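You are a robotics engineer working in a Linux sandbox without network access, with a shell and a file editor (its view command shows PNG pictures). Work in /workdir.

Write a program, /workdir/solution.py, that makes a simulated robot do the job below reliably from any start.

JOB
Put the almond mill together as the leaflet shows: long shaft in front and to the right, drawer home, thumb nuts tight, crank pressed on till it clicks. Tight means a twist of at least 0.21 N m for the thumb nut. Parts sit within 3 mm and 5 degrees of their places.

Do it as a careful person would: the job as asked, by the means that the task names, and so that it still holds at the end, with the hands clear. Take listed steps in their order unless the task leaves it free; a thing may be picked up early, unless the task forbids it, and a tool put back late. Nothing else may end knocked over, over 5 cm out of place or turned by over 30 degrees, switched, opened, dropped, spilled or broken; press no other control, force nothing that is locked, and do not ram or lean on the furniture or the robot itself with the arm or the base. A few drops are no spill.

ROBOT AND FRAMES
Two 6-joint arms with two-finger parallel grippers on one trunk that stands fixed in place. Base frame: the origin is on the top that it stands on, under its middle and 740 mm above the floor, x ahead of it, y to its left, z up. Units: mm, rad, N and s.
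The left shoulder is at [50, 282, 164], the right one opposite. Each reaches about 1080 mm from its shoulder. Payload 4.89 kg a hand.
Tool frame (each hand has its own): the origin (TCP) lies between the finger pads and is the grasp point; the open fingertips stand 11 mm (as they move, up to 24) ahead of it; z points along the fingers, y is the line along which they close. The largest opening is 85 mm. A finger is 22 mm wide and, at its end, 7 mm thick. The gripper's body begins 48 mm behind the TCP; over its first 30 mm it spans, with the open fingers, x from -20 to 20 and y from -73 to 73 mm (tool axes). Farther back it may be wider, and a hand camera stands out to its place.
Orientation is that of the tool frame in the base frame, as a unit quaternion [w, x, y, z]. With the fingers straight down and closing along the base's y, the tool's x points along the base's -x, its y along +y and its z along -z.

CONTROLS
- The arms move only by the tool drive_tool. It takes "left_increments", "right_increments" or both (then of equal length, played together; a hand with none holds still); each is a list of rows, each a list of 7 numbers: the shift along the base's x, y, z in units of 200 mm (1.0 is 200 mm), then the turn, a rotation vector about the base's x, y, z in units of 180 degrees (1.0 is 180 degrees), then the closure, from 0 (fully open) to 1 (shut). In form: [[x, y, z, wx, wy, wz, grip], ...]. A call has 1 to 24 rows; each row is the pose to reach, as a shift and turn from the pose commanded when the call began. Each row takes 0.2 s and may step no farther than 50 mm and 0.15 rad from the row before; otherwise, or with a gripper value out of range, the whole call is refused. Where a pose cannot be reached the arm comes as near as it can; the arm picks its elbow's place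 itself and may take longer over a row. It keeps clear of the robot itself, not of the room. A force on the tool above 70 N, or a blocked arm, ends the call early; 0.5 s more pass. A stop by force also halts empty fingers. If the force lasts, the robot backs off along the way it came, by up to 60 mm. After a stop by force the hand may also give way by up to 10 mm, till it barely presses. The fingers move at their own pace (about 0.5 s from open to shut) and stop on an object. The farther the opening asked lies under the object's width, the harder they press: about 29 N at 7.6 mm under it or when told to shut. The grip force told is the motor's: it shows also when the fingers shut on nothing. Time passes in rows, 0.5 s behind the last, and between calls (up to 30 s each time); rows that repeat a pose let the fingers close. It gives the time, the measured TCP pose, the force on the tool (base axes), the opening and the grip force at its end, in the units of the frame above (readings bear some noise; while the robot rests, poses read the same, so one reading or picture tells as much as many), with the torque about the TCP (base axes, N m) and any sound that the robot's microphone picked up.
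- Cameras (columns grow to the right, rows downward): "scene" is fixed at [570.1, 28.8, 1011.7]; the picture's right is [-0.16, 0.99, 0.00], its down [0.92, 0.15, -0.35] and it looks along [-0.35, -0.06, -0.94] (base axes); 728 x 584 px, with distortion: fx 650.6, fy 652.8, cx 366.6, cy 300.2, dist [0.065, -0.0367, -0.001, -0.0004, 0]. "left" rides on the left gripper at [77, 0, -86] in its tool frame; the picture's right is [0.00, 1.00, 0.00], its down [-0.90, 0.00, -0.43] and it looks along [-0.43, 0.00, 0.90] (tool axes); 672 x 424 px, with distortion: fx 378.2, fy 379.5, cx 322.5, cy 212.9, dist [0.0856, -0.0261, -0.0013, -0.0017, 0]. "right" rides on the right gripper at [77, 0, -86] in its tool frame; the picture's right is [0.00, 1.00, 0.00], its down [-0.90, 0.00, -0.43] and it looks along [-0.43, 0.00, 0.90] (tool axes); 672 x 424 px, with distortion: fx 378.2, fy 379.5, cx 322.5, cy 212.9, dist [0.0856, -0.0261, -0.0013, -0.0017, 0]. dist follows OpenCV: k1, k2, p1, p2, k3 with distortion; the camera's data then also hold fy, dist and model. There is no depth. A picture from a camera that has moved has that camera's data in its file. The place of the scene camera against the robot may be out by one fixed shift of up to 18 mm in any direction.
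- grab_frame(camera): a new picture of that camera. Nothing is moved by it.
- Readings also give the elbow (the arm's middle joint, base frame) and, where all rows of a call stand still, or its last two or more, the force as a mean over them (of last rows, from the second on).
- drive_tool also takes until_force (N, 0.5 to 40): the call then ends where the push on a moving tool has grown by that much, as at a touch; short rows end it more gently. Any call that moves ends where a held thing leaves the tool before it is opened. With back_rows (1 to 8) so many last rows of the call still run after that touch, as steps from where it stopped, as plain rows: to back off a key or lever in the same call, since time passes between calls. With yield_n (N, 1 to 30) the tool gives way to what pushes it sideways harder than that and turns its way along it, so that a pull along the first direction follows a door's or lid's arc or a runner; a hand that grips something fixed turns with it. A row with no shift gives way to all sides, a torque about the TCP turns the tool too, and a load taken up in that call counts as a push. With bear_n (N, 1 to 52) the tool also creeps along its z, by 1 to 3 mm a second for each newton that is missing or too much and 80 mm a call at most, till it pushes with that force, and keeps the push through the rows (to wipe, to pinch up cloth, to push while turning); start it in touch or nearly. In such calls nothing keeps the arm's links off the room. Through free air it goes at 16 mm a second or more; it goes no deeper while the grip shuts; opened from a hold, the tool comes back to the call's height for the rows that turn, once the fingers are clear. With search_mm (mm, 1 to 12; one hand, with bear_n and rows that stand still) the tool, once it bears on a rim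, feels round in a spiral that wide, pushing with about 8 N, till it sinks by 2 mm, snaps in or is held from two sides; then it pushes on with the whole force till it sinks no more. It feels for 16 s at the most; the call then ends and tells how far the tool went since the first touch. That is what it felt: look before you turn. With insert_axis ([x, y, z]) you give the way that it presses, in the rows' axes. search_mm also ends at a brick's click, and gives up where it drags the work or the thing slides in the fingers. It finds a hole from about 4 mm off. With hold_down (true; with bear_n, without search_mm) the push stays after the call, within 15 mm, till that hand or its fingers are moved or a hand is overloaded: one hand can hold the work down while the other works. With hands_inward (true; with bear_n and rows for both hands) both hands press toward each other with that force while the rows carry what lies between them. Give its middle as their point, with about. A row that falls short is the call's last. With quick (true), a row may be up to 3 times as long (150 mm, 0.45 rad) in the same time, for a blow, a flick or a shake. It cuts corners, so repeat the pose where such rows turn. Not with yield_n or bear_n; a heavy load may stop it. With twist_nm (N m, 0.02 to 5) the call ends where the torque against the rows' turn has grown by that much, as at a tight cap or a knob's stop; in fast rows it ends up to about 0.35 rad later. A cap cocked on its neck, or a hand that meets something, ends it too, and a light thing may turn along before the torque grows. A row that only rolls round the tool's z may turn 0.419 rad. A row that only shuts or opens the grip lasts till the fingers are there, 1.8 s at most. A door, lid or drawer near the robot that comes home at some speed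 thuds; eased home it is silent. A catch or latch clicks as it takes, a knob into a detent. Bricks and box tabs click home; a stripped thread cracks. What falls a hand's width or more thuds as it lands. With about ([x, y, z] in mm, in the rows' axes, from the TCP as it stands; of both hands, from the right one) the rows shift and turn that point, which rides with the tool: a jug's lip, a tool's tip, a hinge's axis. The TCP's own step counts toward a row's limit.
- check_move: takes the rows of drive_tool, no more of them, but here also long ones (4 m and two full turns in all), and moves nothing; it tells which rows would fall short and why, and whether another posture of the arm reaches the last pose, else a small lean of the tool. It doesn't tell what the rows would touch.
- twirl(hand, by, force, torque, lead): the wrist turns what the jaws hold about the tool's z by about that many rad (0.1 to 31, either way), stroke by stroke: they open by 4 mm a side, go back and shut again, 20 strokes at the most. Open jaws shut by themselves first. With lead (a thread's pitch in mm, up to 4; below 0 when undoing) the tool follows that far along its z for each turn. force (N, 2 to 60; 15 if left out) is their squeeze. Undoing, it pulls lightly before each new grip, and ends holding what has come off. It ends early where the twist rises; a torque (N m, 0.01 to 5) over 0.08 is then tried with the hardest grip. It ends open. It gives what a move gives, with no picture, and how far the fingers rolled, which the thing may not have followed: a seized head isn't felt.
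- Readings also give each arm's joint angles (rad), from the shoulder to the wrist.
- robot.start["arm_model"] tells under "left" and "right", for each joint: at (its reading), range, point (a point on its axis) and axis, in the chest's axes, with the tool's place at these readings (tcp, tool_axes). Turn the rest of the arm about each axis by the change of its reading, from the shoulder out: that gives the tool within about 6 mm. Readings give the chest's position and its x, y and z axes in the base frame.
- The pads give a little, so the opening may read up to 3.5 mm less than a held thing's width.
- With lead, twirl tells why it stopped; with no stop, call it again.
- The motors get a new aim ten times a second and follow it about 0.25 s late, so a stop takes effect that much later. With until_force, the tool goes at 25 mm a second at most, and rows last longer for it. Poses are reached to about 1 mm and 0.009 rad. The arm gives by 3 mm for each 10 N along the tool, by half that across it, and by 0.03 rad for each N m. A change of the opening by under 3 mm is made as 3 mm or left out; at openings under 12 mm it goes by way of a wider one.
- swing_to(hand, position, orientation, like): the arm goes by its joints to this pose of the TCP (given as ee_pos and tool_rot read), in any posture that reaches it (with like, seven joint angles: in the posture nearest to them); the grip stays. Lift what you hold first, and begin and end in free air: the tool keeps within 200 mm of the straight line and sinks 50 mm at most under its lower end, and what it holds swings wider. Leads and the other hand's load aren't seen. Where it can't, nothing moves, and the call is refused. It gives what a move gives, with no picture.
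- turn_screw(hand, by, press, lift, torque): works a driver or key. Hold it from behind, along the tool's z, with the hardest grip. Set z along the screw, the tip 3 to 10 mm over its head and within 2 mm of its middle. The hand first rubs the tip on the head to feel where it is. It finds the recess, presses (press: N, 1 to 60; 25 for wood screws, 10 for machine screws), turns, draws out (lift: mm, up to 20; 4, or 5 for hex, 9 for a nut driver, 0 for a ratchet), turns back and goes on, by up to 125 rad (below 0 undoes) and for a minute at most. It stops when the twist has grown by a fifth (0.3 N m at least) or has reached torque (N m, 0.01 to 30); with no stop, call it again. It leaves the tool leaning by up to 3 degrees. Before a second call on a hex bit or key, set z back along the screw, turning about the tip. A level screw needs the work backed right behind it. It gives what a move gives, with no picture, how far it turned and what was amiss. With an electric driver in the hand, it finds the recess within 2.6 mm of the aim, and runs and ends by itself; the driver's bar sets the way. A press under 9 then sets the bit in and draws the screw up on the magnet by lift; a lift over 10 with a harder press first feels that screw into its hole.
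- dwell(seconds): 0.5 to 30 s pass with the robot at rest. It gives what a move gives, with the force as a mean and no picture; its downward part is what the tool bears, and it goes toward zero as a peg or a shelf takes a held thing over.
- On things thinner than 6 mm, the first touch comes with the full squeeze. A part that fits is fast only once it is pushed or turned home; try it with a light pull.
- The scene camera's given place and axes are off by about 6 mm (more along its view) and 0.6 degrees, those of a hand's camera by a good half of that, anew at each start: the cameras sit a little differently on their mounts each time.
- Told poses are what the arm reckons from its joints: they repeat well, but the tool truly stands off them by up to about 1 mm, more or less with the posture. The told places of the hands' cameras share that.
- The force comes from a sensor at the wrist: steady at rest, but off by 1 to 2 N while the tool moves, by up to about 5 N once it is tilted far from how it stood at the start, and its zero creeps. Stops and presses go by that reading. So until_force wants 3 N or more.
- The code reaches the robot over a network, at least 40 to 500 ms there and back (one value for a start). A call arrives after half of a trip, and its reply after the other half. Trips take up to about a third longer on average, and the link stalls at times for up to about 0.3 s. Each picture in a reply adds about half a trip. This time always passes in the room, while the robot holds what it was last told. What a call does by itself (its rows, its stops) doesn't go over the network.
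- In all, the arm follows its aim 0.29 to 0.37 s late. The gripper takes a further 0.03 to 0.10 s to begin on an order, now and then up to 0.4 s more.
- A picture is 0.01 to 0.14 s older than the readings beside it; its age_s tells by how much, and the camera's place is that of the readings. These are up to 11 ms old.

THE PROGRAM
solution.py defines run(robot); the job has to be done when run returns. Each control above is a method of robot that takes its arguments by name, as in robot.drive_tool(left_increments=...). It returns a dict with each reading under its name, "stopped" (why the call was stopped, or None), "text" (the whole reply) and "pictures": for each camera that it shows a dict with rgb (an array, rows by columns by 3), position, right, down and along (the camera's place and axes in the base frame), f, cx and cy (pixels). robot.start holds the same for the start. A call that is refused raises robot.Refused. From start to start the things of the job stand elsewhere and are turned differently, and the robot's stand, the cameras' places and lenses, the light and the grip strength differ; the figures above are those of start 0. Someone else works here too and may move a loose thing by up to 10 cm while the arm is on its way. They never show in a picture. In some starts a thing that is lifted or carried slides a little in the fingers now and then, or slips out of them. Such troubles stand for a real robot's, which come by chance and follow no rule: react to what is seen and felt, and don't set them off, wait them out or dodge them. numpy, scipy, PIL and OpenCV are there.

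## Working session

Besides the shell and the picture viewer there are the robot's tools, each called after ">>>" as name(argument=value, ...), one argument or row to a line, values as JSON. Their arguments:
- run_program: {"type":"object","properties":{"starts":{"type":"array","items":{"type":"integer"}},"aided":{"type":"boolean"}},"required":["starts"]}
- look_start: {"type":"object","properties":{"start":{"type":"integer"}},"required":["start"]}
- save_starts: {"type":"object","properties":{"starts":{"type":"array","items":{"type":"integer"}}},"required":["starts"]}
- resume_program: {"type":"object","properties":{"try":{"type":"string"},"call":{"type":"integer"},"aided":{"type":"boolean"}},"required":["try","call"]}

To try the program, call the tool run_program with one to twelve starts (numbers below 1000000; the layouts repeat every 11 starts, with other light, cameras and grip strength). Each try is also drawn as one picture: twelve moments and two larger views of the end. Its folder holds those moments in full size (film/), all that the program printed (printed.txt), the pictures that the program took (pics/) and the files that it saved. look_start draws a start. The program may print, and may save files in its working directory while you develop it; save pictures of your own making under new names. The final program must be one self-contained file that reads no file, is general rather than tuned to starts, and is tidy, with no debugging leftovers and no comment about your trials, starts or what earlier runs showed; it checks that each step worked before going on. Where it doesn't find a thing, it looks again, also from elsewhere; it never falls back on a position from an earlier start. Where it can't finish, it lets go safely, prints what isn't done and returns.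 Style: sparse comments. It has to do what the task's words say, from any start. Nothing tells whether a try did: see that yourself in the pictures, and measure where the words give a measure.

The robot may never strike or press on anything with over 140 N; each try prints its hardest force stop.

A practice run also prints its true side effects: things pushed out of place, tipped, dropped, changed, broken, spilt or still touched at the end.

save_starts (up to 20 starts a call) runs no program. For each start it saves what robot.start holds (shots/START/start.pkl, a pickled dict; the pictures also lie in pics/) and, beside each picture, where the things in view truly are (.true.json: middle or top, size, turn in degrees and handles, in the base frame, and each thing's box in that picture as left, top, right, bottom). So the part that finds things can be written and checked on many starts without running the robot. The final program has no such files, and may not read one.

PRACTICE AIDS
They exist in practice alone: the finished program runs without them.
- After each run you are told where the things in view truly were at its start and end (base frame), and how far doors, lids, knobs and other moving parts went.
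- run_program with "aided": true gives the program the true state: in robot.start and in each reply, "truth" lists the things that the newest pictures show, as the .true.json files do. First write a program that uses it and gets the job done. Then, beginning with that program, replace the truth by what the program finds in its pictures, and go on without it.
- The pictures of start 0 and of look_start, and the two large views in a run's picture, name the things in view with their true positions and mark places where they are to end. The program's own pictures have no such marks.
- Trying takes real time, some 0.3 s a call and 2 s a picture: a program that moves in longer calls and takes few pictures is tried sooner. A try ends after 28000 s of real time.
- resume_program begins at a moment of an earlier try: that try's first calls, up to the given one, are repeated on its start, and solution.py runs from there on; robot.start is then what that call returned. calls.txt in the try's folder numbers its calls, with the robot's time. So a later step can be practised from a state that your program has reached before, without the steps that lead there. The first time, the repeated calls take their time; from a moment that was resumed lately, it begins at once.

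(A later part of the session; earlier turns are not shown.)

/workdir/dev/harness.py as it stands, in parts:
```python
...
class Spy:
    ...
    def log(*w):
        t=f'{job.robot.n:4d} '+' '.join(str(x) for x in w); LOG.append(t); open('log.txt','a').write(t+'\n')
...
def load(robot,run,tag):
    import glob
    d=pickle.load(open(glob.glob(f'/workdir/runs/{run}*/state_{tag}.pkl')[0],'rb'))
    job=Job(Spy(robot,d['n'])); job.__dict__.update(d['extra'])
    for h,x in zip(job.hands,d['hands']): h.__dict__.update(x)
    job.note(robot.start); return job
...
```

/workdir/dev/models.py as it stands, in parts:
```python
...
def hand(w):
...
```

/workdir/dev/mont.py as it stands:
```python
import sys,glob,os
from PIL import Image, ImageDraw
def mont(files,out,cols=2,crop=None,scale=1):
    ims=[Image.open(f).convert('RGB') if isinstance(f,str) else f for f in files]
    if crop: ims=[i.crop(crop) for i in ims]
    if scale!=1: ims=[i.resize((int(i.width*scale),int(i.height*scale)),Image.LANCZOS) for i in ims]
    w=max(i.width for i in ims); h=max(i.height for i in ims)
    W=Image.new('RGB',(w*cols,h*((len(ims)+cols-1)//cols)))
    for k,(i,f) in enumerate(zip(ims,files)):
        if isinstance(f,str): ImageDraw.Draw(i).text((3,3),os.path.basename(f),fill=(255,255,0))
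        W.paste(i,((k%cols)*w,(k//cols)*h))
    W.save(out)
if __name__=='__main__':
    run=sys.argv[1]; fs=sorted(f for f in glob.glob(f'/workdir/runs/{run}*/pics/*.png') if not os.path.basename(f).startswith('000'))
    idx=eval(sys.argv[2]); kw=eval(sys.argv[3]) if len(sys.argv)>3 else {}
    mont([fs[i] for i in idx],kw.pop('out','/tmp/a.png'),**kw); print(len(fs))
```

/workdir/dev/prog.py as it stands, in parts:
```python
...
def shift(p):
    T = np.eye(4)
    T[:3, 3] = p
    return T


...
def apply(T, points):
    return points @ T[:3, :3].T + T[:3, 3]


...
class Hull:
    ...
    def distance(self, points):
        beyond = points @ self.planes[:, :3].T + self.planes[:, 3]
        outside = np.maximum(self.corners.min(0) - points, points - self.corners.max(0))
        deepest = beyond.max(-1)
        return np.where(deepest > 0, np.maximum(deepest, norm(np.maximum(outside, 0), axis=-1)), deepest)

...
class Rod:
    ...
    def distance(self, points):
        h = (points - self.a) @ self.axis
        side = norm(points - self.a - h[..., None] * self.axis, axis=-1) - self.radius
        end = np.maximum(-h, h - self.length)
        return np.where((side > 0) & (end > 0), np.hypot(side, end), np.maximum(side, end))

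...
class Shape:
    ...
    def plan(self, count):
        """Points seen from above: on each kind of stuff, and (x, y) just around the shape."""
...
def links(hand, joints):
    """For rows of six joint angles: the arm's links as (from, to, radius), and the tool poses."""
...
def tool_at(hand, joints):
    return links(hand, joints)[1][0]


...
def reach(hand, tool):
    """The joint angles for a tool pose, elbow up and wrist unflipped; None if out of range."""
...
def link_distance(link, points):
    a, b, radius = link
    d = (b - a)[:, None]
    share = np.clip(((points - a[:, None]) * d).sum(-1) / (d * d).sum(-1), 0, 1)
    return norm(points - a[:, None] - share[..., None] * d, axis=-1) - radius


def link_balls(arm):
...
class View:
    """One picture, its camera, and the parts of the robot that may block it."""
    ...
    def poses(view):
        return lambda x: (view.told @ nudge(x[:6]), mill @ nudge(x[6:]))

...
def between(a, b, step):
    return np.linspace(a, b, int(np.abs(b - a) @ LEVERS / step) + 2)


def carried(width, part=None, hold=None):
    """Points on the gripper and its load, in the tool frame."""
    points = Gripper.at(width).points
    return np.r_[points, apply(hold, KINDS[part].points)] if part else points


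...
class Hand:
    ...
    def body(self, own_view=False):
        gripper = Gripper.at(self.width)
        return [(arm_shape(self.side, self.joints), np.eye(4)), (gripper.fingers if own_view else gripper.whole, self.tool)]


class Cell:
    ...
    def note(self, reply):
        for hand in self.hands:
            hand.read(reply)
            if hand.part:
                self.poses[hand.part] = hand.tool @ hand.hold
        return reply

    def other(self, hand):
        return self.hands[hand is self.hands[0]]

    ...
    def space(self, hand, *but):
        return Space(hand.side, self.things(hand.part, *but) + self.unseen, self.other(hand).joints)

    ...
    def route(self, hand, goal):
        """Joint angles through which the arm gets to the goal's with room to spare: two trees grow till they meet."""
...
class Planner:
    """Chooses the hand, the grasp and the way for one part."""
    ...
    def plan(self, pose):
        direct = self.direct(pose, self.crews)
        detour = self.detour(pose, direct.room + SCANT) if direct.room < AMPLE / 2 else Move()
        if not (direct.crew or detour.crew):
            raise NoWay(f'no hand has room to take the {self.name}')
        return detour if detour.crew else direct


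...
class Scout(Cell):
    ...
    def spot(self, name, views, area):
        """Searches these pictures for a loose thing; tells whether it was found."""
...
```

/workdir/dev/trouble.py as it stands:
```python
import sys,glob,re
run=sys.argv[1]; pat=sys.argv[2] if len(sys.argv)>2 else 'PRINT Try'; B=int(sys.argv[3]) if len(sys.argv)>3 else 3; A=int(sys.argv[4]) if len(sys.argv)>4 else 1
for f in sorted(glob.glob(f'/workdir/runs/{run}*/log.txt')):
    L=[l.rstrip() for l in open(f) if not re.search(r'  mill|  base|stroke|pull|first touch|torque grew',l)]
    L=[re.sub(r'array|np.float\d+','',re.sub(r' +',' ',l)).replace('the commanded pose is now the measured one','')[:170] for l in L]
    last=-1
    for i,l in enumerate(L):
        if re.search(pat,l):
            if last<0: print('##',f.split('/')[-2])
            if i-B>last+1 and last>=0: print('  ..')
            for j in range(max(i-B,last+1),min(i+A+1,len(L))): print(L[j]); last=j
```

```bash
cd /workdir && grep -l hardest runs/026*/log.txt; grep -n -m1 -B6 hardest runs/026_start32/log.txt | cut -c1-200;  grep -h extra runs/026*/log.txt | grep -v -e 'first touch' -e snap -e hardest -e thud | cut -c1-220; python3 dev/trouble.py 026 'get round|missed|not where' 3 1 | grep -v hardest | cut -c1-150
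```

```text
runs/026_start32/log.txt
153- 379   pull 0.35 [0.7 0.1 0.9]
154- 382 check second nut [ 0.18 -0.21 -0.65] [-0.61 -3.93 -0.  ] 0.77
155- 382 == state second_nut call 382 t 699.4
156- 382 plan crank right [330. 310. 330.] room 4.6 tilt 20 spot
157- 386 close look crank [ 1.5   0.55 -0.32] 0.0 0.82
158- 390 grip 17.8 [0.7 0.3 1.5] [-1.01  0.05  0.35] 0.1 0.71
159: 394   [394] extra {'the right forearm leant on something, up to 64 N': '', 'hardest press of base, trunk or arm so far': '64 N'}
 582   [582] extra {'left hand out of reach, approached as far as the arm can': "row 14 (row 14: the arm would meet the robot's body; short by 6.0 mm and 0.0 rad)"}
 410   [410] extra {'right hand out of reach, approached as far as the arm can': "row 2 (row 2: the arm would meet the robot's body; short by 8.0 mm and 0.0 rad)"}
## 026_start23
 116 plan first nut right [330. 310. 330.] room 5.0 tilt 0 0
 121 close look first nut [-1.14 2.09 0.59] 0.0 0.74
 125 grip 27.2 [-0.1 -0.1 1.4] [-0.2 0.58 -0.56] 0.0 0.0
 126 PRINT Trying again: the fingers missed the first nut.
 131 search first nut (([ 44.49, -85.15, -0. ]), 0) 0.68 0.5
## 026_start24
 131 == state hopper call 131 t 313.3
 131 plan first nut right [330. 310. 330.] room 5.0 tilt 15 15
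 136 close look first nut [ 1.92 0.13 -1.09] 0.0 0.61
 138 PRINT Trying again: the hand did not get round the first nut.
 143 search first nut (([172.33, -90. , -0. ]), 0) 0.85 0.58
 143 plan first nut right [330. 310. 330.] room 5.0 tilt 15 15
 145 close look first nut [ 1.55 0.34 -0.71] 0.0 0.45
 147 PRINT Trying again: the hand did not get round the first nut.
 152 search first nut (([173.67, -89.64, -0. ]), 0) 0.81 0.62
## 026_start25
 142 search first nut (([163.15, -52.28, 0. ]), 0) 0.56 0.35
 142 plan first nut right [330. 310. 330.] room 5.0 tilt 30 30
 145 close look first nut [ 1.08 -1.1 0.11] 0.0 0.38
 145 PRINT Trying again: the first nut is not where it was.
 149 search first nut (([164.28, -52.56, 0. ]), 0) 0.65 0.4
 149 plan first nut right [330. 310. 330.] room 5.0 tilt 30 30
 151 close look first nut [-2.29 -1.35 -0.89] 0.0 0.48
 155 grip 17.1 [-0.1 -1.1 0.9] [-7.11 -2.23 3.91] 0.0 0.53
 156 PRINT Trying again: the fingers missed the first nut.
 161 search first nut (([169.43, -52.88, -0. ]), 0) 0.53 0.39
 161 plan first nut right [330. 310. 330.] room 5.0 tilt 30 30
 163 close look first nut [ 0.04 -0.54 -0.01] 0.0 0.43
 167 grip 16.8 [-0.3 -0.4 0.7] [-0.85 2.04 -0.21] 0.2 0.3
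 168 PRINT Trying again: the fingers missed the first nut.
 173 search first nut (([168.89, -48.05, 0. ]), 0) 0.53 0.45
 173 plan first nut right [330. 310. 330.] room 5.0 tilt 30 30
 175 close look first nut [ 1.04 0.24 -0.09] 0.0 0.43
 179 grip 17.1 [ 0. -0.8 1. ] [-0.62 -0.76 -0.2 ] 0.0 0.0
 180 PRINT Trying again: the fingers missed the first nut.
 185 search first nut (([168.48, -50.34, -0. ]), 0) 0.52 0.46
 185 plan first nut right [330. 310. 330.] room 5.0 tilt 30 30
 187 close look first nut [-2.49 -1.35 -0.07] 0.0 0.31
 187 PRINT Trying again: the first nut is not where it was.
 191 search first nut (([170.14, -49.53, 0. ]), 0) 0.51 0.42
 191 plan first nut right [330. 310. 330.] room 5.0 tilt 30 30
 193 close look first nut [-3.37 -1.41 0.25] 0.0 0.46
 197 grip 17.1 [ 0.1 -0.5 0.8] [-0.56 -0.54 0.45] 0.1 0.34
 198 PRINT Trying again: the fingers missed the first nut.
 203 search first nut (([173.33, -52.64, -0. ]), 0) 0.53 0.39
## 026_start26
 27 == state survey call 27 t 81.3
 27 plan drawer left [ 330. -310. 330.] room 5.0 tilt 0 0
 32 close look drawer [-0.05 2.87 -0.04] 0.7 0.09
 32 PRINT Trying again: the drawer is not where it was.
 37 search drawer (([ 85.32, 202.54, -0. ]), -61) 0.47 0.62
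## 026_start27
 575 plan crank left [ 380. -180. 600.] room 3.8 tilt 40 5
 580 close look crank [ 0.42 1.33 -0.47] 0.3 0.72
 582 [582] extra {'left hand out of reach, approached as far as the arm can': "row 14 (row 14: the arm would meet the robot's body; short by 6.0 mm an
 582 PRINT Trying again: the hand did not get round the crank.
 589 search crank (([ 43.23, -277.38, 9. ]), -83) 0.58 0.85
## 026_start28
 387 == state second_nut call 387 t 719.1
 387 plan crank left [ 380. -180. 600.] room 3.1 tilt 40 5
 392 close look crank [0.2 1.78 0.77] 0.0 0.76
 394 PRINT Trying again: the hand did not get round the crank.
 401 search crank (([ 33.64, -217.92, 9. ]), -89) 0.43 0.59
## 026_start30
 282 == state first_nut call 282 t 478.1
 282 plan second nut right [330. 310. 330.] room 5.0 tilt 15 15
 286 close look second nut [-0.31 -1.79 0.02] 0.0 0.01
 286 PRINT Trying again: the second nut is not where it was.
 290 search second nut (([ 181.65, -153.59, -0. ]), 0) 0.83 0.72
## 026_start32
 236 plan second nut right [330. 310. 330.] room 5.0 tilt 15 15
 240 close look second nut [ 1.45 0.79 -0.04] 0.0 0.73
 244 grip 27.6 [ 1.1 -0.1 -0.2] [-0.53 0.16 0.26] 0.0 0.0
 245 PRINT Trying again: the fingers missed the second nut.
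 251 search second nut (([ 51.41, -60.2 , -0. ]), 0) 0.81 0.7
 251 plan second nut right [330. 310. 330.] room 5.0 tilt 15 15
 253 close look second nut [-0.07 0.05 0.21] 0.0 0.77
 257 grip 27.6 [ 0.8 -0.2 -0.4] [-0.06 0.46 0.29] 0.0 0.0
 258 PRINT Trying again: the fingers missed the second nut.
 264 search second nut (([ 50.66, -60.52, -0. ]), 0) 0.81 0.73
```

```bash
cd /workdir && sed -n '/plan lid/,$p' runs/026_start30/log.txt | head -18 | sed 's/array//g; s/  */ /g' | cut -c1-200; cat > dev/shots.py <<'E'
import sys; sys.path.insert(0,'/workdir/dev')
from harness import *
from PIL import Image, ImageDraw
from mont import mont
def shots(run): return {s[3]:s for s in pickle.load(open(__import__('glob').glob(f'/workdir/runs/{run}*/log.pkl')[0],'rb'))}
def lab(s):
    im=Image.fromarray(s[1]['rgb']); ImageDraw.Draw(im).text((3,3),f'{s[3]} {s[0]}',fill=(255,255,0)); return im
if __name__=='__main__':
    ims=[]
    for a in sys.argv[2:]:
        run,ks=a.split(':'); sh=shots(run); ims+=[lab(sh[min(sh,key=lambda n:abs(n-int(k)))]) for k in ks.split(',')]
    mont(ims,'/tmp/a.png',**eval(sys.argv[1]))
E
python3 dev/shots.py "dict(cols=3,scale=0.75)" 026_start30:439,442,445,447,449,455
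```

```text
 430 plan lid left [ 330. -310. 330.] room 5.0 tilt 30 30
 436 close look lid [ 0.48 -1.18 0.14] 0.0 0.76
 440 grip 19.6 [-0.3 0.6 2.3] [ 0.22 -0.97 0.67] 0.2 0.69
 443 held (([-0.46, 1.29, 0.22]), ([-0.29, -1.02, 1.08]), 0.34) (([2.74, 1.26, 6.52]), ([-0.07, -2.62, 1.08]), 0.38)
 443 mill [-0.86 0.96 -0.39] 0.61
 443 base [ 0.79 -0.36 0.41] [ 0. 0.06 -0.32] 0.77
 445 held (([-0.55, 1.15, 0.66]), ([-0.83, -2.16, 0.83]), 0.37) (([-2.55, 0.64, 2.4 ]), ([-0.03, -9.5 , 0.26]), 0.38)
 445 mill [-1.11 0.35 -0.49] 0.63
 445 base [ 0.62 -0.32 0.19] [ 0. -0.01 -0.3 ] 0.75
 447 held (([-0.48, 1.96, 1.2 ]), ([-0.38, -1.33, 0.54]), 0.46) (([-8.78, 2.28, 11.6 ]), ([ 0.59, -14.8 , 0.18]), 0.36)
 447 mill [-1.01 0.77 -0.46] 0.65
 447 base [ 0.77 -0.15 0.36] [ 0. 0.04 -0.38] 0.81
 449 held (([-0.02, 0.09, 0.12]), ([-0. , 0.63, 0.37]), 0.43) (([1.89, 3.67, 3.85]), ([-1.26, -1.56, 1.21]), 0.46)
 449 mill [-0.85 0.86 -0.42] 0.67
 449 base [ 0.83 -0.31 0.36] [ 0. 0.05 -0.31] 0.82
 451 [451] drive_tool stopped: stopped in row 10 (left hand): the held thing left the tool; the commanded pose is now the measured one
 451 PRINT Trying again: the lid slipped out of the hand.
 456 search lid None 0 0
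```

View /tmp/a.png

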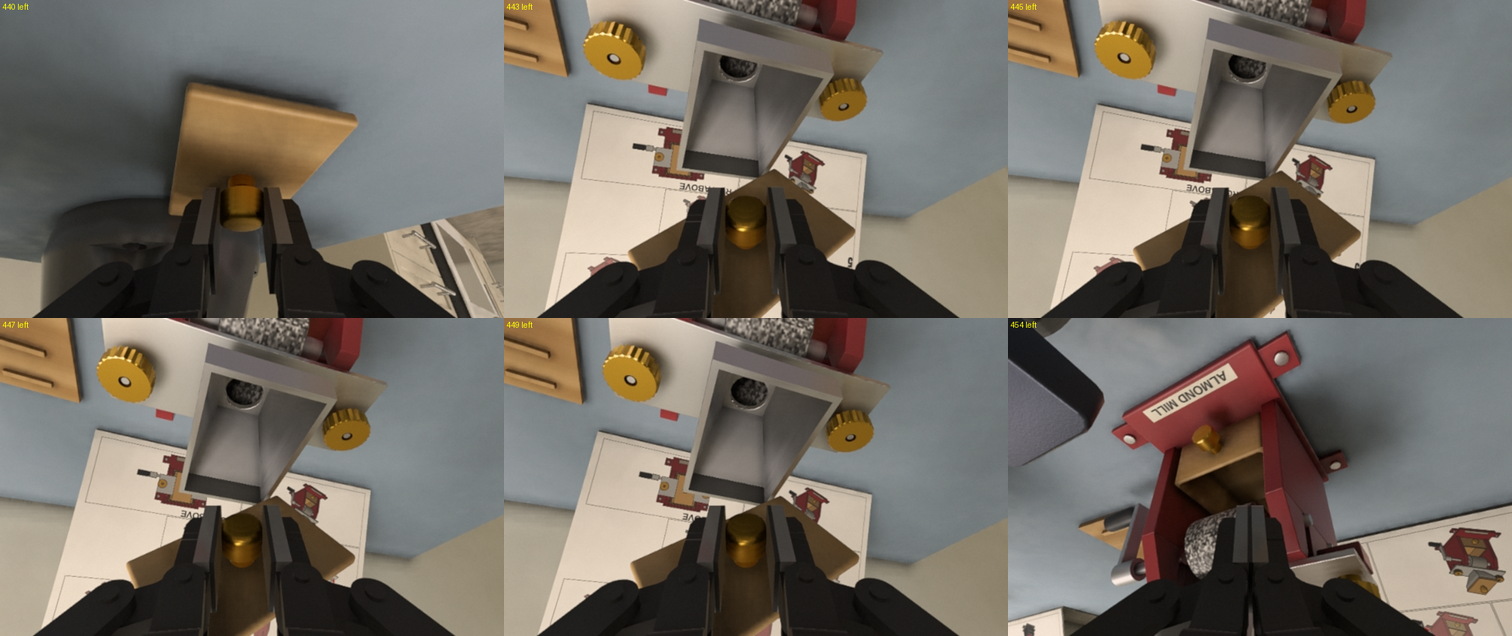

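```bash
cd /workdir && sed -n '/plan crank/,/state crank/p' runs/026_start32/log.txt | grep -v -e "\] extra {'hardest" -e held -e '  mill' -e base -e press | cut -c1-200; sed -n '390,398p' runs/026_start32/calls.txt; cat > dev/replay.py <<'E'
import sys; sys.path.insert(0,'/workdir/dev')
from shots import *
def state(run,tag,n):
    import glob
    d=pickle.load(open(glob.glob(f'/workdir/runs/{run}*/state_{tag}.pkl')[0],'rb')); sh=shots(run)
    class R: pass
    r=R(); r.start=sh[n][2]; job=Job(r); job.__dict__.update(d['extra'])
    for h,x in zip(job.hands,d['hands']): h.mount=x['mount']
    return job,sh
def view_of(job,s):
    job.note(s[2]); hand=next((h for h in job.hands if h.side==s[0]),None)
    return View(s[1],POST+[p for h in job.hands for p in h.body(h is hand)],hand.mount if hand else np.eye(4))
def nearest(job,hand,q,pts,but=()):
    arm,T=links(hand.side,q); out=[]; named=[(n,KINDS[n].shape,p) for n,p in job.poses.items() if n not in but]+[(f'post{i}',*p) for i,p in enumerate(POST)]+[('kerb',*k) for k in KERBS]
    for k,l in enumerate(arm[3:],3):
        b,r=link_balls([l]); out+=[((s.distance(apply(inv(p),b[0]))-r).min(),f'link{k}',n) for n,s,p in named]
    P=apply(T[0],pts)
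    for n,s,p in named:
        D=s.distance(apply(inv(p),P)); out.append((D.min(),f'tool{pts[D.argmin()].round()}',n))
    w,wr=link_balls(arm[6:])
    out+=[(link_distance(l,P[None]).min()-22,'tool',f'own{k}') for k,l in enumerate(arm[:6])]+[((link_distance(l,w)-wr).min()-33,'wrist',f'own{k}') for k,l in enumerate(arm[:3])]
    return [(round(float(d),1),a,b) for d,a,b in sorted(out)[:3]]
E
cat > /tmp/r.py <<'E'
import sys; sys.path.insert(0,'/workdir/dev')
from replay import *
job,sh=state('026_start32','second_nut',390); h=job.hands[1]
m=Planner('crank',job.poses,job.hands,job.bench,set()).plan(job.poses['crank']); print(m.spot[:3,3],m.grasp.tool[:3,3])
h.part='crank'; h.hold=inv(h.tool)@job.poses['crank']; h.tool=shift(20*Z)@h.tool; h.joints=reach('right',h.tool)
goal=shift(20*Z)@m.spot@inv(h.hold); c=job.route(h,reach('right',goal))+[reach('right',shift(-22*Z)@goal)]
for a,b in zip(c,c[1:]):
    for q in between(a,b,250): print(q,tool_at('right',q)[:3,3].round(),links('right',q)[0][5][0][0].round(),links('right',q)[0][5][1][0].round(),nearest(job,h,q,carried(18,h.part,h.hold),['crank'])[:2])
print(job.hands[0].tool[:3,3])
E
OMP_NUM_THREADS=1 python3 /tmp/r.py
```

```text
 382 plan crank right [330. 310. 330.] room 4.6 tilt 20 spot
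 386 close look crank [ 1.5   0.55 -0.32] 0.0 0.82
 390 grip 17.8 [0.7 0.3 1.5] [-1.01  0.05  0.35] 0.1 0.71
 396 plan crank left [ 330. -310.  330.] room 5.0 tilt 0 30
 400 close look crank [ 1.79  3.53 -0.2 ] 1.0 0.86
 404 grip 5.6 [-0.3  0.6 -0.5] [ 0.08 -1.79  0.08] 0.4 0.52
 415 seat crank short -0.4 [-0.37  0.78 -2.13] [ 0.1 -2.5 -3.4]
 423 check crank [-0.35  0.12  0.04] [-117.28   -0.36    0.61] 0.61
 423 == state crank call 423 t 819.4
390 719.8 s grab_frame
391 721.3 s drive_tool
392 756.7 s drive_tool
393 759.4 s drive_tool
394 762.3 s drive_tool
395 763.3 s drive_tool
396 765.2 s drive_tool
397 771.4 s drive_tool
398 772.7 s drive_tool
[245.86 176.2    9.  ] [-6.31  0.   20.09]
[ 0.91 -0.35  2.62  1.92  1.63  2.99] [  66. -215.   49.] [ -34. -530.  564.] [ 149. -293.  310.] [(20.2, 'tool', 'own0'), (32.1, 'tool', 'own1')]
[ 0.88 -0.27  2.39  1.76  1.7   2.66] [ 125. -178.  108.] [ -17. -503.  574.] [ 195. -245.  368.] [(28.6, 'tool[ 89.  14. -78.]', 'hopper'), (34.9, 'tool[ 89.   9. -78.]', 'mill')]
[ 0.85 -0.19  2.16  1.59  1.76  2.33] [ 183. -148.  171.] [   1. -476.  581.] [ 240. -205.  428.] [(30.8, 'tool[ 89.  14. -78.]', 'hopper'), (54.4, 'tool', 'own5')]
[ 0.82 -0.12  1.94  1.43  1.83  2.  ] [ 237. -128.  235.] [  21. -451.  586.] [ 281. -174.  489.] [(45.9, 'tool', 'own5'), (86.3, 'tool[11. 15. 21.]', 'second nut')]
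[ 0.82 -0.12  1.94  1.43  1.83  2.  ] [ 237. -128.  235.] [  21. -451.  586.] [ 281. -174.  489.] [(45.9, 'tool', 'own5'), (86.3, 'tool[11. 15. 21.]', 'second nut')]
[0.79 0.02 1.9  1.63 1.75 1.56] [281. -67. 198.] [  62. -408.  589.] [ 320. -146.  455.] [(37.1, 'tool[ 20.  22. -17.]', 'hopper'), (49.3, 'tool[ 8. 15. 24.]', 'mill')]
[0.77 0.16 1.86 1.84 1.67 1.13] [327. -11. 159.] [ 104. -368.  584.] [ 358. -123.  413.] [(42.3, 'tool[ 20. -23. -20.]', 'hopper'), (56.4, 'tool[ 11. -15.  21.]', 'mill')]
[0.74 0.3  1.82 2.04 1.59 0.69] [372.  39. 117.] [ 147. -331.  570.] [ 394. -105.  366.] [(32.3, 'tool[ 89.   0. -78.]', 'hopper'), (53.9, 'tool[-53.  59.  50.]', 'leaflet')]
[0.71 0.43 1.79 2.25 1.51 0.25] [414.  84.  74.] [ 191. -297.  550.] [426. -93. 313.] [(22.5, 'tool[-55.  52.  46.]', 'leaflet'), (59.8, 'tool[ 101.   14. -104.]', 'hopper')]
[0.71 0.43 1.79 2.25 1.51 0.25] [414.  84.  74.] [ 191. -297.  550.] [426. -93. 313.] [(22.5, 'tool[-55.  52.  46.]', 'leaflet'), (59.8, 'tool[ 101.   14. -104.]', 'hopper')]
[0.9  0.46 1.79 2.37 1.6  0.56] [348. 145.  72.] [ 171. -269.  545.] [361. -30. 300.] [(20.4, 'tool[ 89. -14. -78.]', 'hopper'), (27.5, 'tool[  99.  -14. -100.]', 'first nut')]
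[1.08 0.48 1.8  2.49 1.69 0.86] [269. 197.  73.] [ 146. -244.  541.] [286.  20. 287.] [(34.0, 'tool[ 14. -63. -67.]', 'hopper'), (43.8, 'tool[ 14. -63. -67.]', 'mill')]
[1.08 0.48 1.8  2.49 1.69 0.86] [269. 197.  73.] [ 146. -244.  541.] [286.  20. 287.] [(34.0, 'tool[ 14. -63. -67.]', 'hopper'), (43.8, 'tool[ 14. -63. -67.]', 'mill')]
[1.17 0.49 1.9  2.62 1.84 0.85] [238. 175.  49.] [ 131. -234.  540.] [236.  12. 253.] [(13.9, 'tool[ 14. -63. -67.]', 'mill'), (20.0, 'tool[  0. -63. -67.]', 'hopper')]
[1.17 0.49 1.9  2.62 1.84 0.85] [238. 175.  49.] [ 131. -234.  540.] [236.  12. 253.] [(13.9, 'tool[ 14. -63. -67.]', 'mill'), (20.0, 'tool[  0. -63. -67.]', 'hopper')]
[1.17 0.53 1.91 2.67 1.84 0.85] [238. 175.  27.] [ 137. -220.  531.] [236.  12. 231.] [(7.6, 'link6', 'hopper'), (12.8, 'link5', 'hopper')]
[329.8 310.1 330. ]
```

```bash
cd /workdir && cat > /tmp/r.py <<'E'
import sys; sys.path.insert(0,'/workdir/dev')
from replay import *
for run,tag,n,name,k,w in (('026_start28','second_nut',392,'crank',0,19),('026_start27','second_nut',580,'crank',0,19),('026_start24','hopper',136,'first nut',1,41.6),('026_start24','hopper',145,'first nut',1,41.6)):
    job,sh=state(run,tag,n); h=job.hands[k]; o=job.other(h); print(run,n,h.tool[:3,3],h.tool[:3,2],h.tool[:3,0],'idle',o.tool[:3,3])
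    sp=job.space(h)
    for d in (0,30,45,54,60):
        q=reach(h.side,h.tool@shift(d*Z)); arm,T=links(h.side,q); b,r=link_balls(arm[3:]); P=apply(T[0],carried(w))[None]
        print(d,q,nearest(job,h,q,carried(w)),'idle',np.round([(link_distance(l,b)-r).min() for l in sp.idle[:5]]),np.round([link_distance(l,P).min() for l in sp.idle[:4]]))
E
OMP_NUM_THREADS=1 python3 /tmp/r.py; sed -n '393,396p' runs/026_start28/calls.txt;  sed -n '136,139p' runs/026_start24/calls.txt; python3 dev/shots.py "dict(cols=3,scale=0.75)" 026_start28:392 026_start24:136,145,154,158 026_start32:244
```

```text
026_start28 392 [ 111.7 -235.7   71.9] [-0.65 -0.01 -0.76] [ 0.76  0.02 -0.65] idle [ 379.3 -180.8  600.1]
0 [ 1.07  0.63  1.51  1.77  0.97 -2.18] [(31.7, 'tool[ 8. 16. 24.]', 'crank'), (56.4, 'tool[ 11. -10.  21.]', 'roller rest'), (100.8, 'link6', 'leaflet')] idle [138. 115.  67.  83. 285.] [96. 85. 53. 70.]
30 [ 1.09  0.65  1.55  1.84  0.96 -2.15] [(9.6, 'tool[11. 16. 21.]', 'crank'), (43.8, 'tool[ 89.   0. -78.]', 'roller rest'), (81.2, 'link8', 'roller rest')] idle [118. 105.  52.  68. 291.] [82. 74. 42. 58.]
45 [ 1.1   0.66  1.57  1.88  0.95 -2.13] [(7.0, 'tool[ 8. 10. 24.]', 'crank'), (32.4, 'tool[ 89.   0. -78.]', 'roller rest'), (69.7, 'link8', 'roller rest')] idle [109. 100.  46.  62. 288.] [75. 70. 32. 48.]
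54 [ 1.11  0.67  1.58  1.9   0.95 -2.12] [(6.9, 'tool[ 8. 10. 24.]', 'crank'), (25.5, 'tool[ 89.   0. -78.]', 'roller rest'), (62.9, 'link8', 'roller rest')] idle [104.  98.  43.  59. 286.] [70. 67. 27. 43.]
60 [ 1.12  0.68  1.59  1.92  0.95 -2.12] [(6.9, 'tool[ 8. 10. 24.]', 'crank'), (20.9, 'tool[ 89.   0. -78.]', 'roller rest'), (58.3, 'link8', 'roller rest')] idle [101.  96.  41.  58. 285.] [67. 66. 24. 40.]
026_start27 580 [ 126.3 -284.6   71.6] [-0.64 -0.08 -0.76] [ 0.76  0.1  -0.64] idle [ 380.1 -180.1  599.5]
0 [ 1.07  0.71  1.41  1.81  0.93 -2.04] [(32.5, 'tool[ 8. 16. 24.]', 'crank'), (66.7, 'tool[ 89. -14. -78.]', 'roller rest'), (74.8, 'tool[ 14. -64. -68.]', 'long roller')] idle [118.  91.  68.  88. 282.] [54. 60. 55. 77.]
30 [ 1.1   0.73  1.44  1.89  0.92 -2.01] [(8.2, 'tool[11. 16. 21.]', 'crank'), (43.8, 'tool[ 89. -14. -78.]', 'roller rest'), (73.8, 'link6', 'hopper')] idle [ 94.  77.  52.  72. 276.] [40. 46. 44. 64.]
45 [ 1.11  0.74  1.45  1.92  0.92 -2.  ] [(4.2, 'tool[11. 16. 15.]', 'crank'), (32.3, 'tool[ 89. -14. -78.]', 'roller rest'), (63.7, 'link6', 'hopper')] idle [ 82.  70.  46.  66. 274.] [36. 40. 34. 57.]
54 [ 1.12  0.75  1.46  1.94  0.91 -1.99] [(4.7, 'tool[11. 16.  4.]', 'crank'), (25.4, 'tool[ 89. -14. -78.]', 'roller rest'), (57.5, 'link6', 'hopper')] idle [ 75.  66.  43.  63. 272.] [31. 36. 28. 51.]
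60 [ 1.12  0.76  1.46  1.96  0.91 -1.98] [(4.2, 'tool[11. 16.  4.]', 'crank'), (20.8, 'tool[ 89. -14. -78.]', 'roller rest'), (53.7, 'link6', 'hopper')] idle [ 71.  63.  41.  61. 271.] [28. 34. 25. 48.]
026_start24 136 [ 154.2 -101.5   90.6] [ 0.22  0.13 -0.97] [-0.83 -0.49 -0.26] idle [330.6 309.7 330.4]
0 [ 0.95 -0.3   2.63  2.57  1.68  0.41] [(22.8, 'tool[-20.  34. -19.]', 'mill'), (25.6, 'tool[-11. -21.   2.]', 'long roller'), (31.7, 'tool[-20.  22. -24.]', 'hopper')] idle [448. 434. 285. 315. 386.] [412. 407. 257. 287.]
30 [ 0.94 -0.17  2.66  2.73  1.68  0.4 ] [(16.9, 'tool[-20.  35. -22.]', 'mill'), (18.2, 'tool[-20. -19. -34.]', 'long roller'), (18.6, 'tool[-37.   8. -68.]', 'hopper')] idle [437. 431. 281. 311. 398.] [405. 404. 256. 286.]
45 [ 0.93 -0.1   2.67  2.81  1.67  0.39] [(11.2, 'tool[ 4. 21. 22.]', 'first nut'), (12.6, 'tool[-37.   8. -68.]', 'hopper'), (14.1, 'tool[-20.  36. -26.]', 'mill')] idle [432. 430. 280. 310. 404.] [401. 403. 256. 286.]
54 [ 0.93 -0.06  2.68  2.86  1.67  0.39] [(6.7, 'tool[-4. 21. 22.]', 'first nut'), (11.8, 'tool[ 8. 27. 22.]', 'mill'), (12.7, 'tool[-36. -13. -68.]', 'long roller')] idle [430. 429. 280. 310. 408.] [399. 402. 256. 286.]
60 [ 0.93 -0.03  2.68  2.89  1.67  0.39] [(6.8, 'tool[-4. 21. 22.]', 'first nut'), (6.9, 'tool[-36. -13. -68.]', 'long roller'), (7.7, 'tool[ 8. 27. 22.]', 'mill')] idle [428. 428. 280. 309. 411.] [397. 402. 257. 287.]
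026_start24 145 [ 157.2 -104.7   91.1] [ 0.18  0.18 -0.97] [-0.68 -0.68 -0.25] idle [330.6 309.7 330.4]
0 [ 0.87 -0.34  2.65  2.57  1.6   0.09] [(20.9, 'tool[-11. -21.   2.]', 'long roller'), (30.6, 'tool[-20.  34. -19.]', 'mill'), (35.6, 'tool[-20.  22. -24.]', 'hopper')] idle [457. 443. 295. 324. 406.] [421. 421. 271. 301.]
30 [ 0.87 -0.21  2.69  2.73  1.59  0.08] [(13.5, 'tool[-20. -19. -34.]', 'long roller'), (19.7, 'tool[-38.   0. -68.]', 'hopper'), (23.3, 'tool[-20.  34. -19.]', 'mill')] idle [445. 439. 289. 319. 415.] [412. 416. 267. 297.]
45 [ 0.87 -0.13  2.7   2.82  1.59  0.08] [(11.5, 'tool[-20. -16. -45.]', 'long roller'), (11.8, 'tool[  4. -21.  22.]', 'first nut'), (13.6, 'tool[-38.   0. -68.]', 'hopper')] idle [439. 437. 287. 317. 421.] [408. 414. 266. 296.]
54 [ 0.87 -0.09  2.71  2.88  1.59  0.08] [(7.3, 'tool[ -4. -21.  22.]', 'first nut'), (10.7, 'tool[-20. -14. -52.]', 'long roller'), (12.7, 'tool[ 8. 27. 22.]', 'mill')] idle [436. 435. 286. 316. 424.] [406. 412. 266. 296.]
60 [ 0.87 -0.05  2.71  2.91  1.59  0.08] [(6.4, 'tool[-36. -13. -68.]', 'long roller'), (7.2, 'tool[ 8. 27. 22.]', 'mill'), (7.3, 'tool[ -4. -21.  22.]', 'first nut')] idle [434. 434. 286. 316. 426.] [404. 411. 266. 296.]
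393 739.0 s drive_tool
394 742.7 s drive_tool
395 745.9 s drive_tool
396 751.9 s drive_tool
136 329.3 s grab_frame
137 330.3 s drive_tool
138 334.4 s drive_tool
139 337.5 s drive_tool
```

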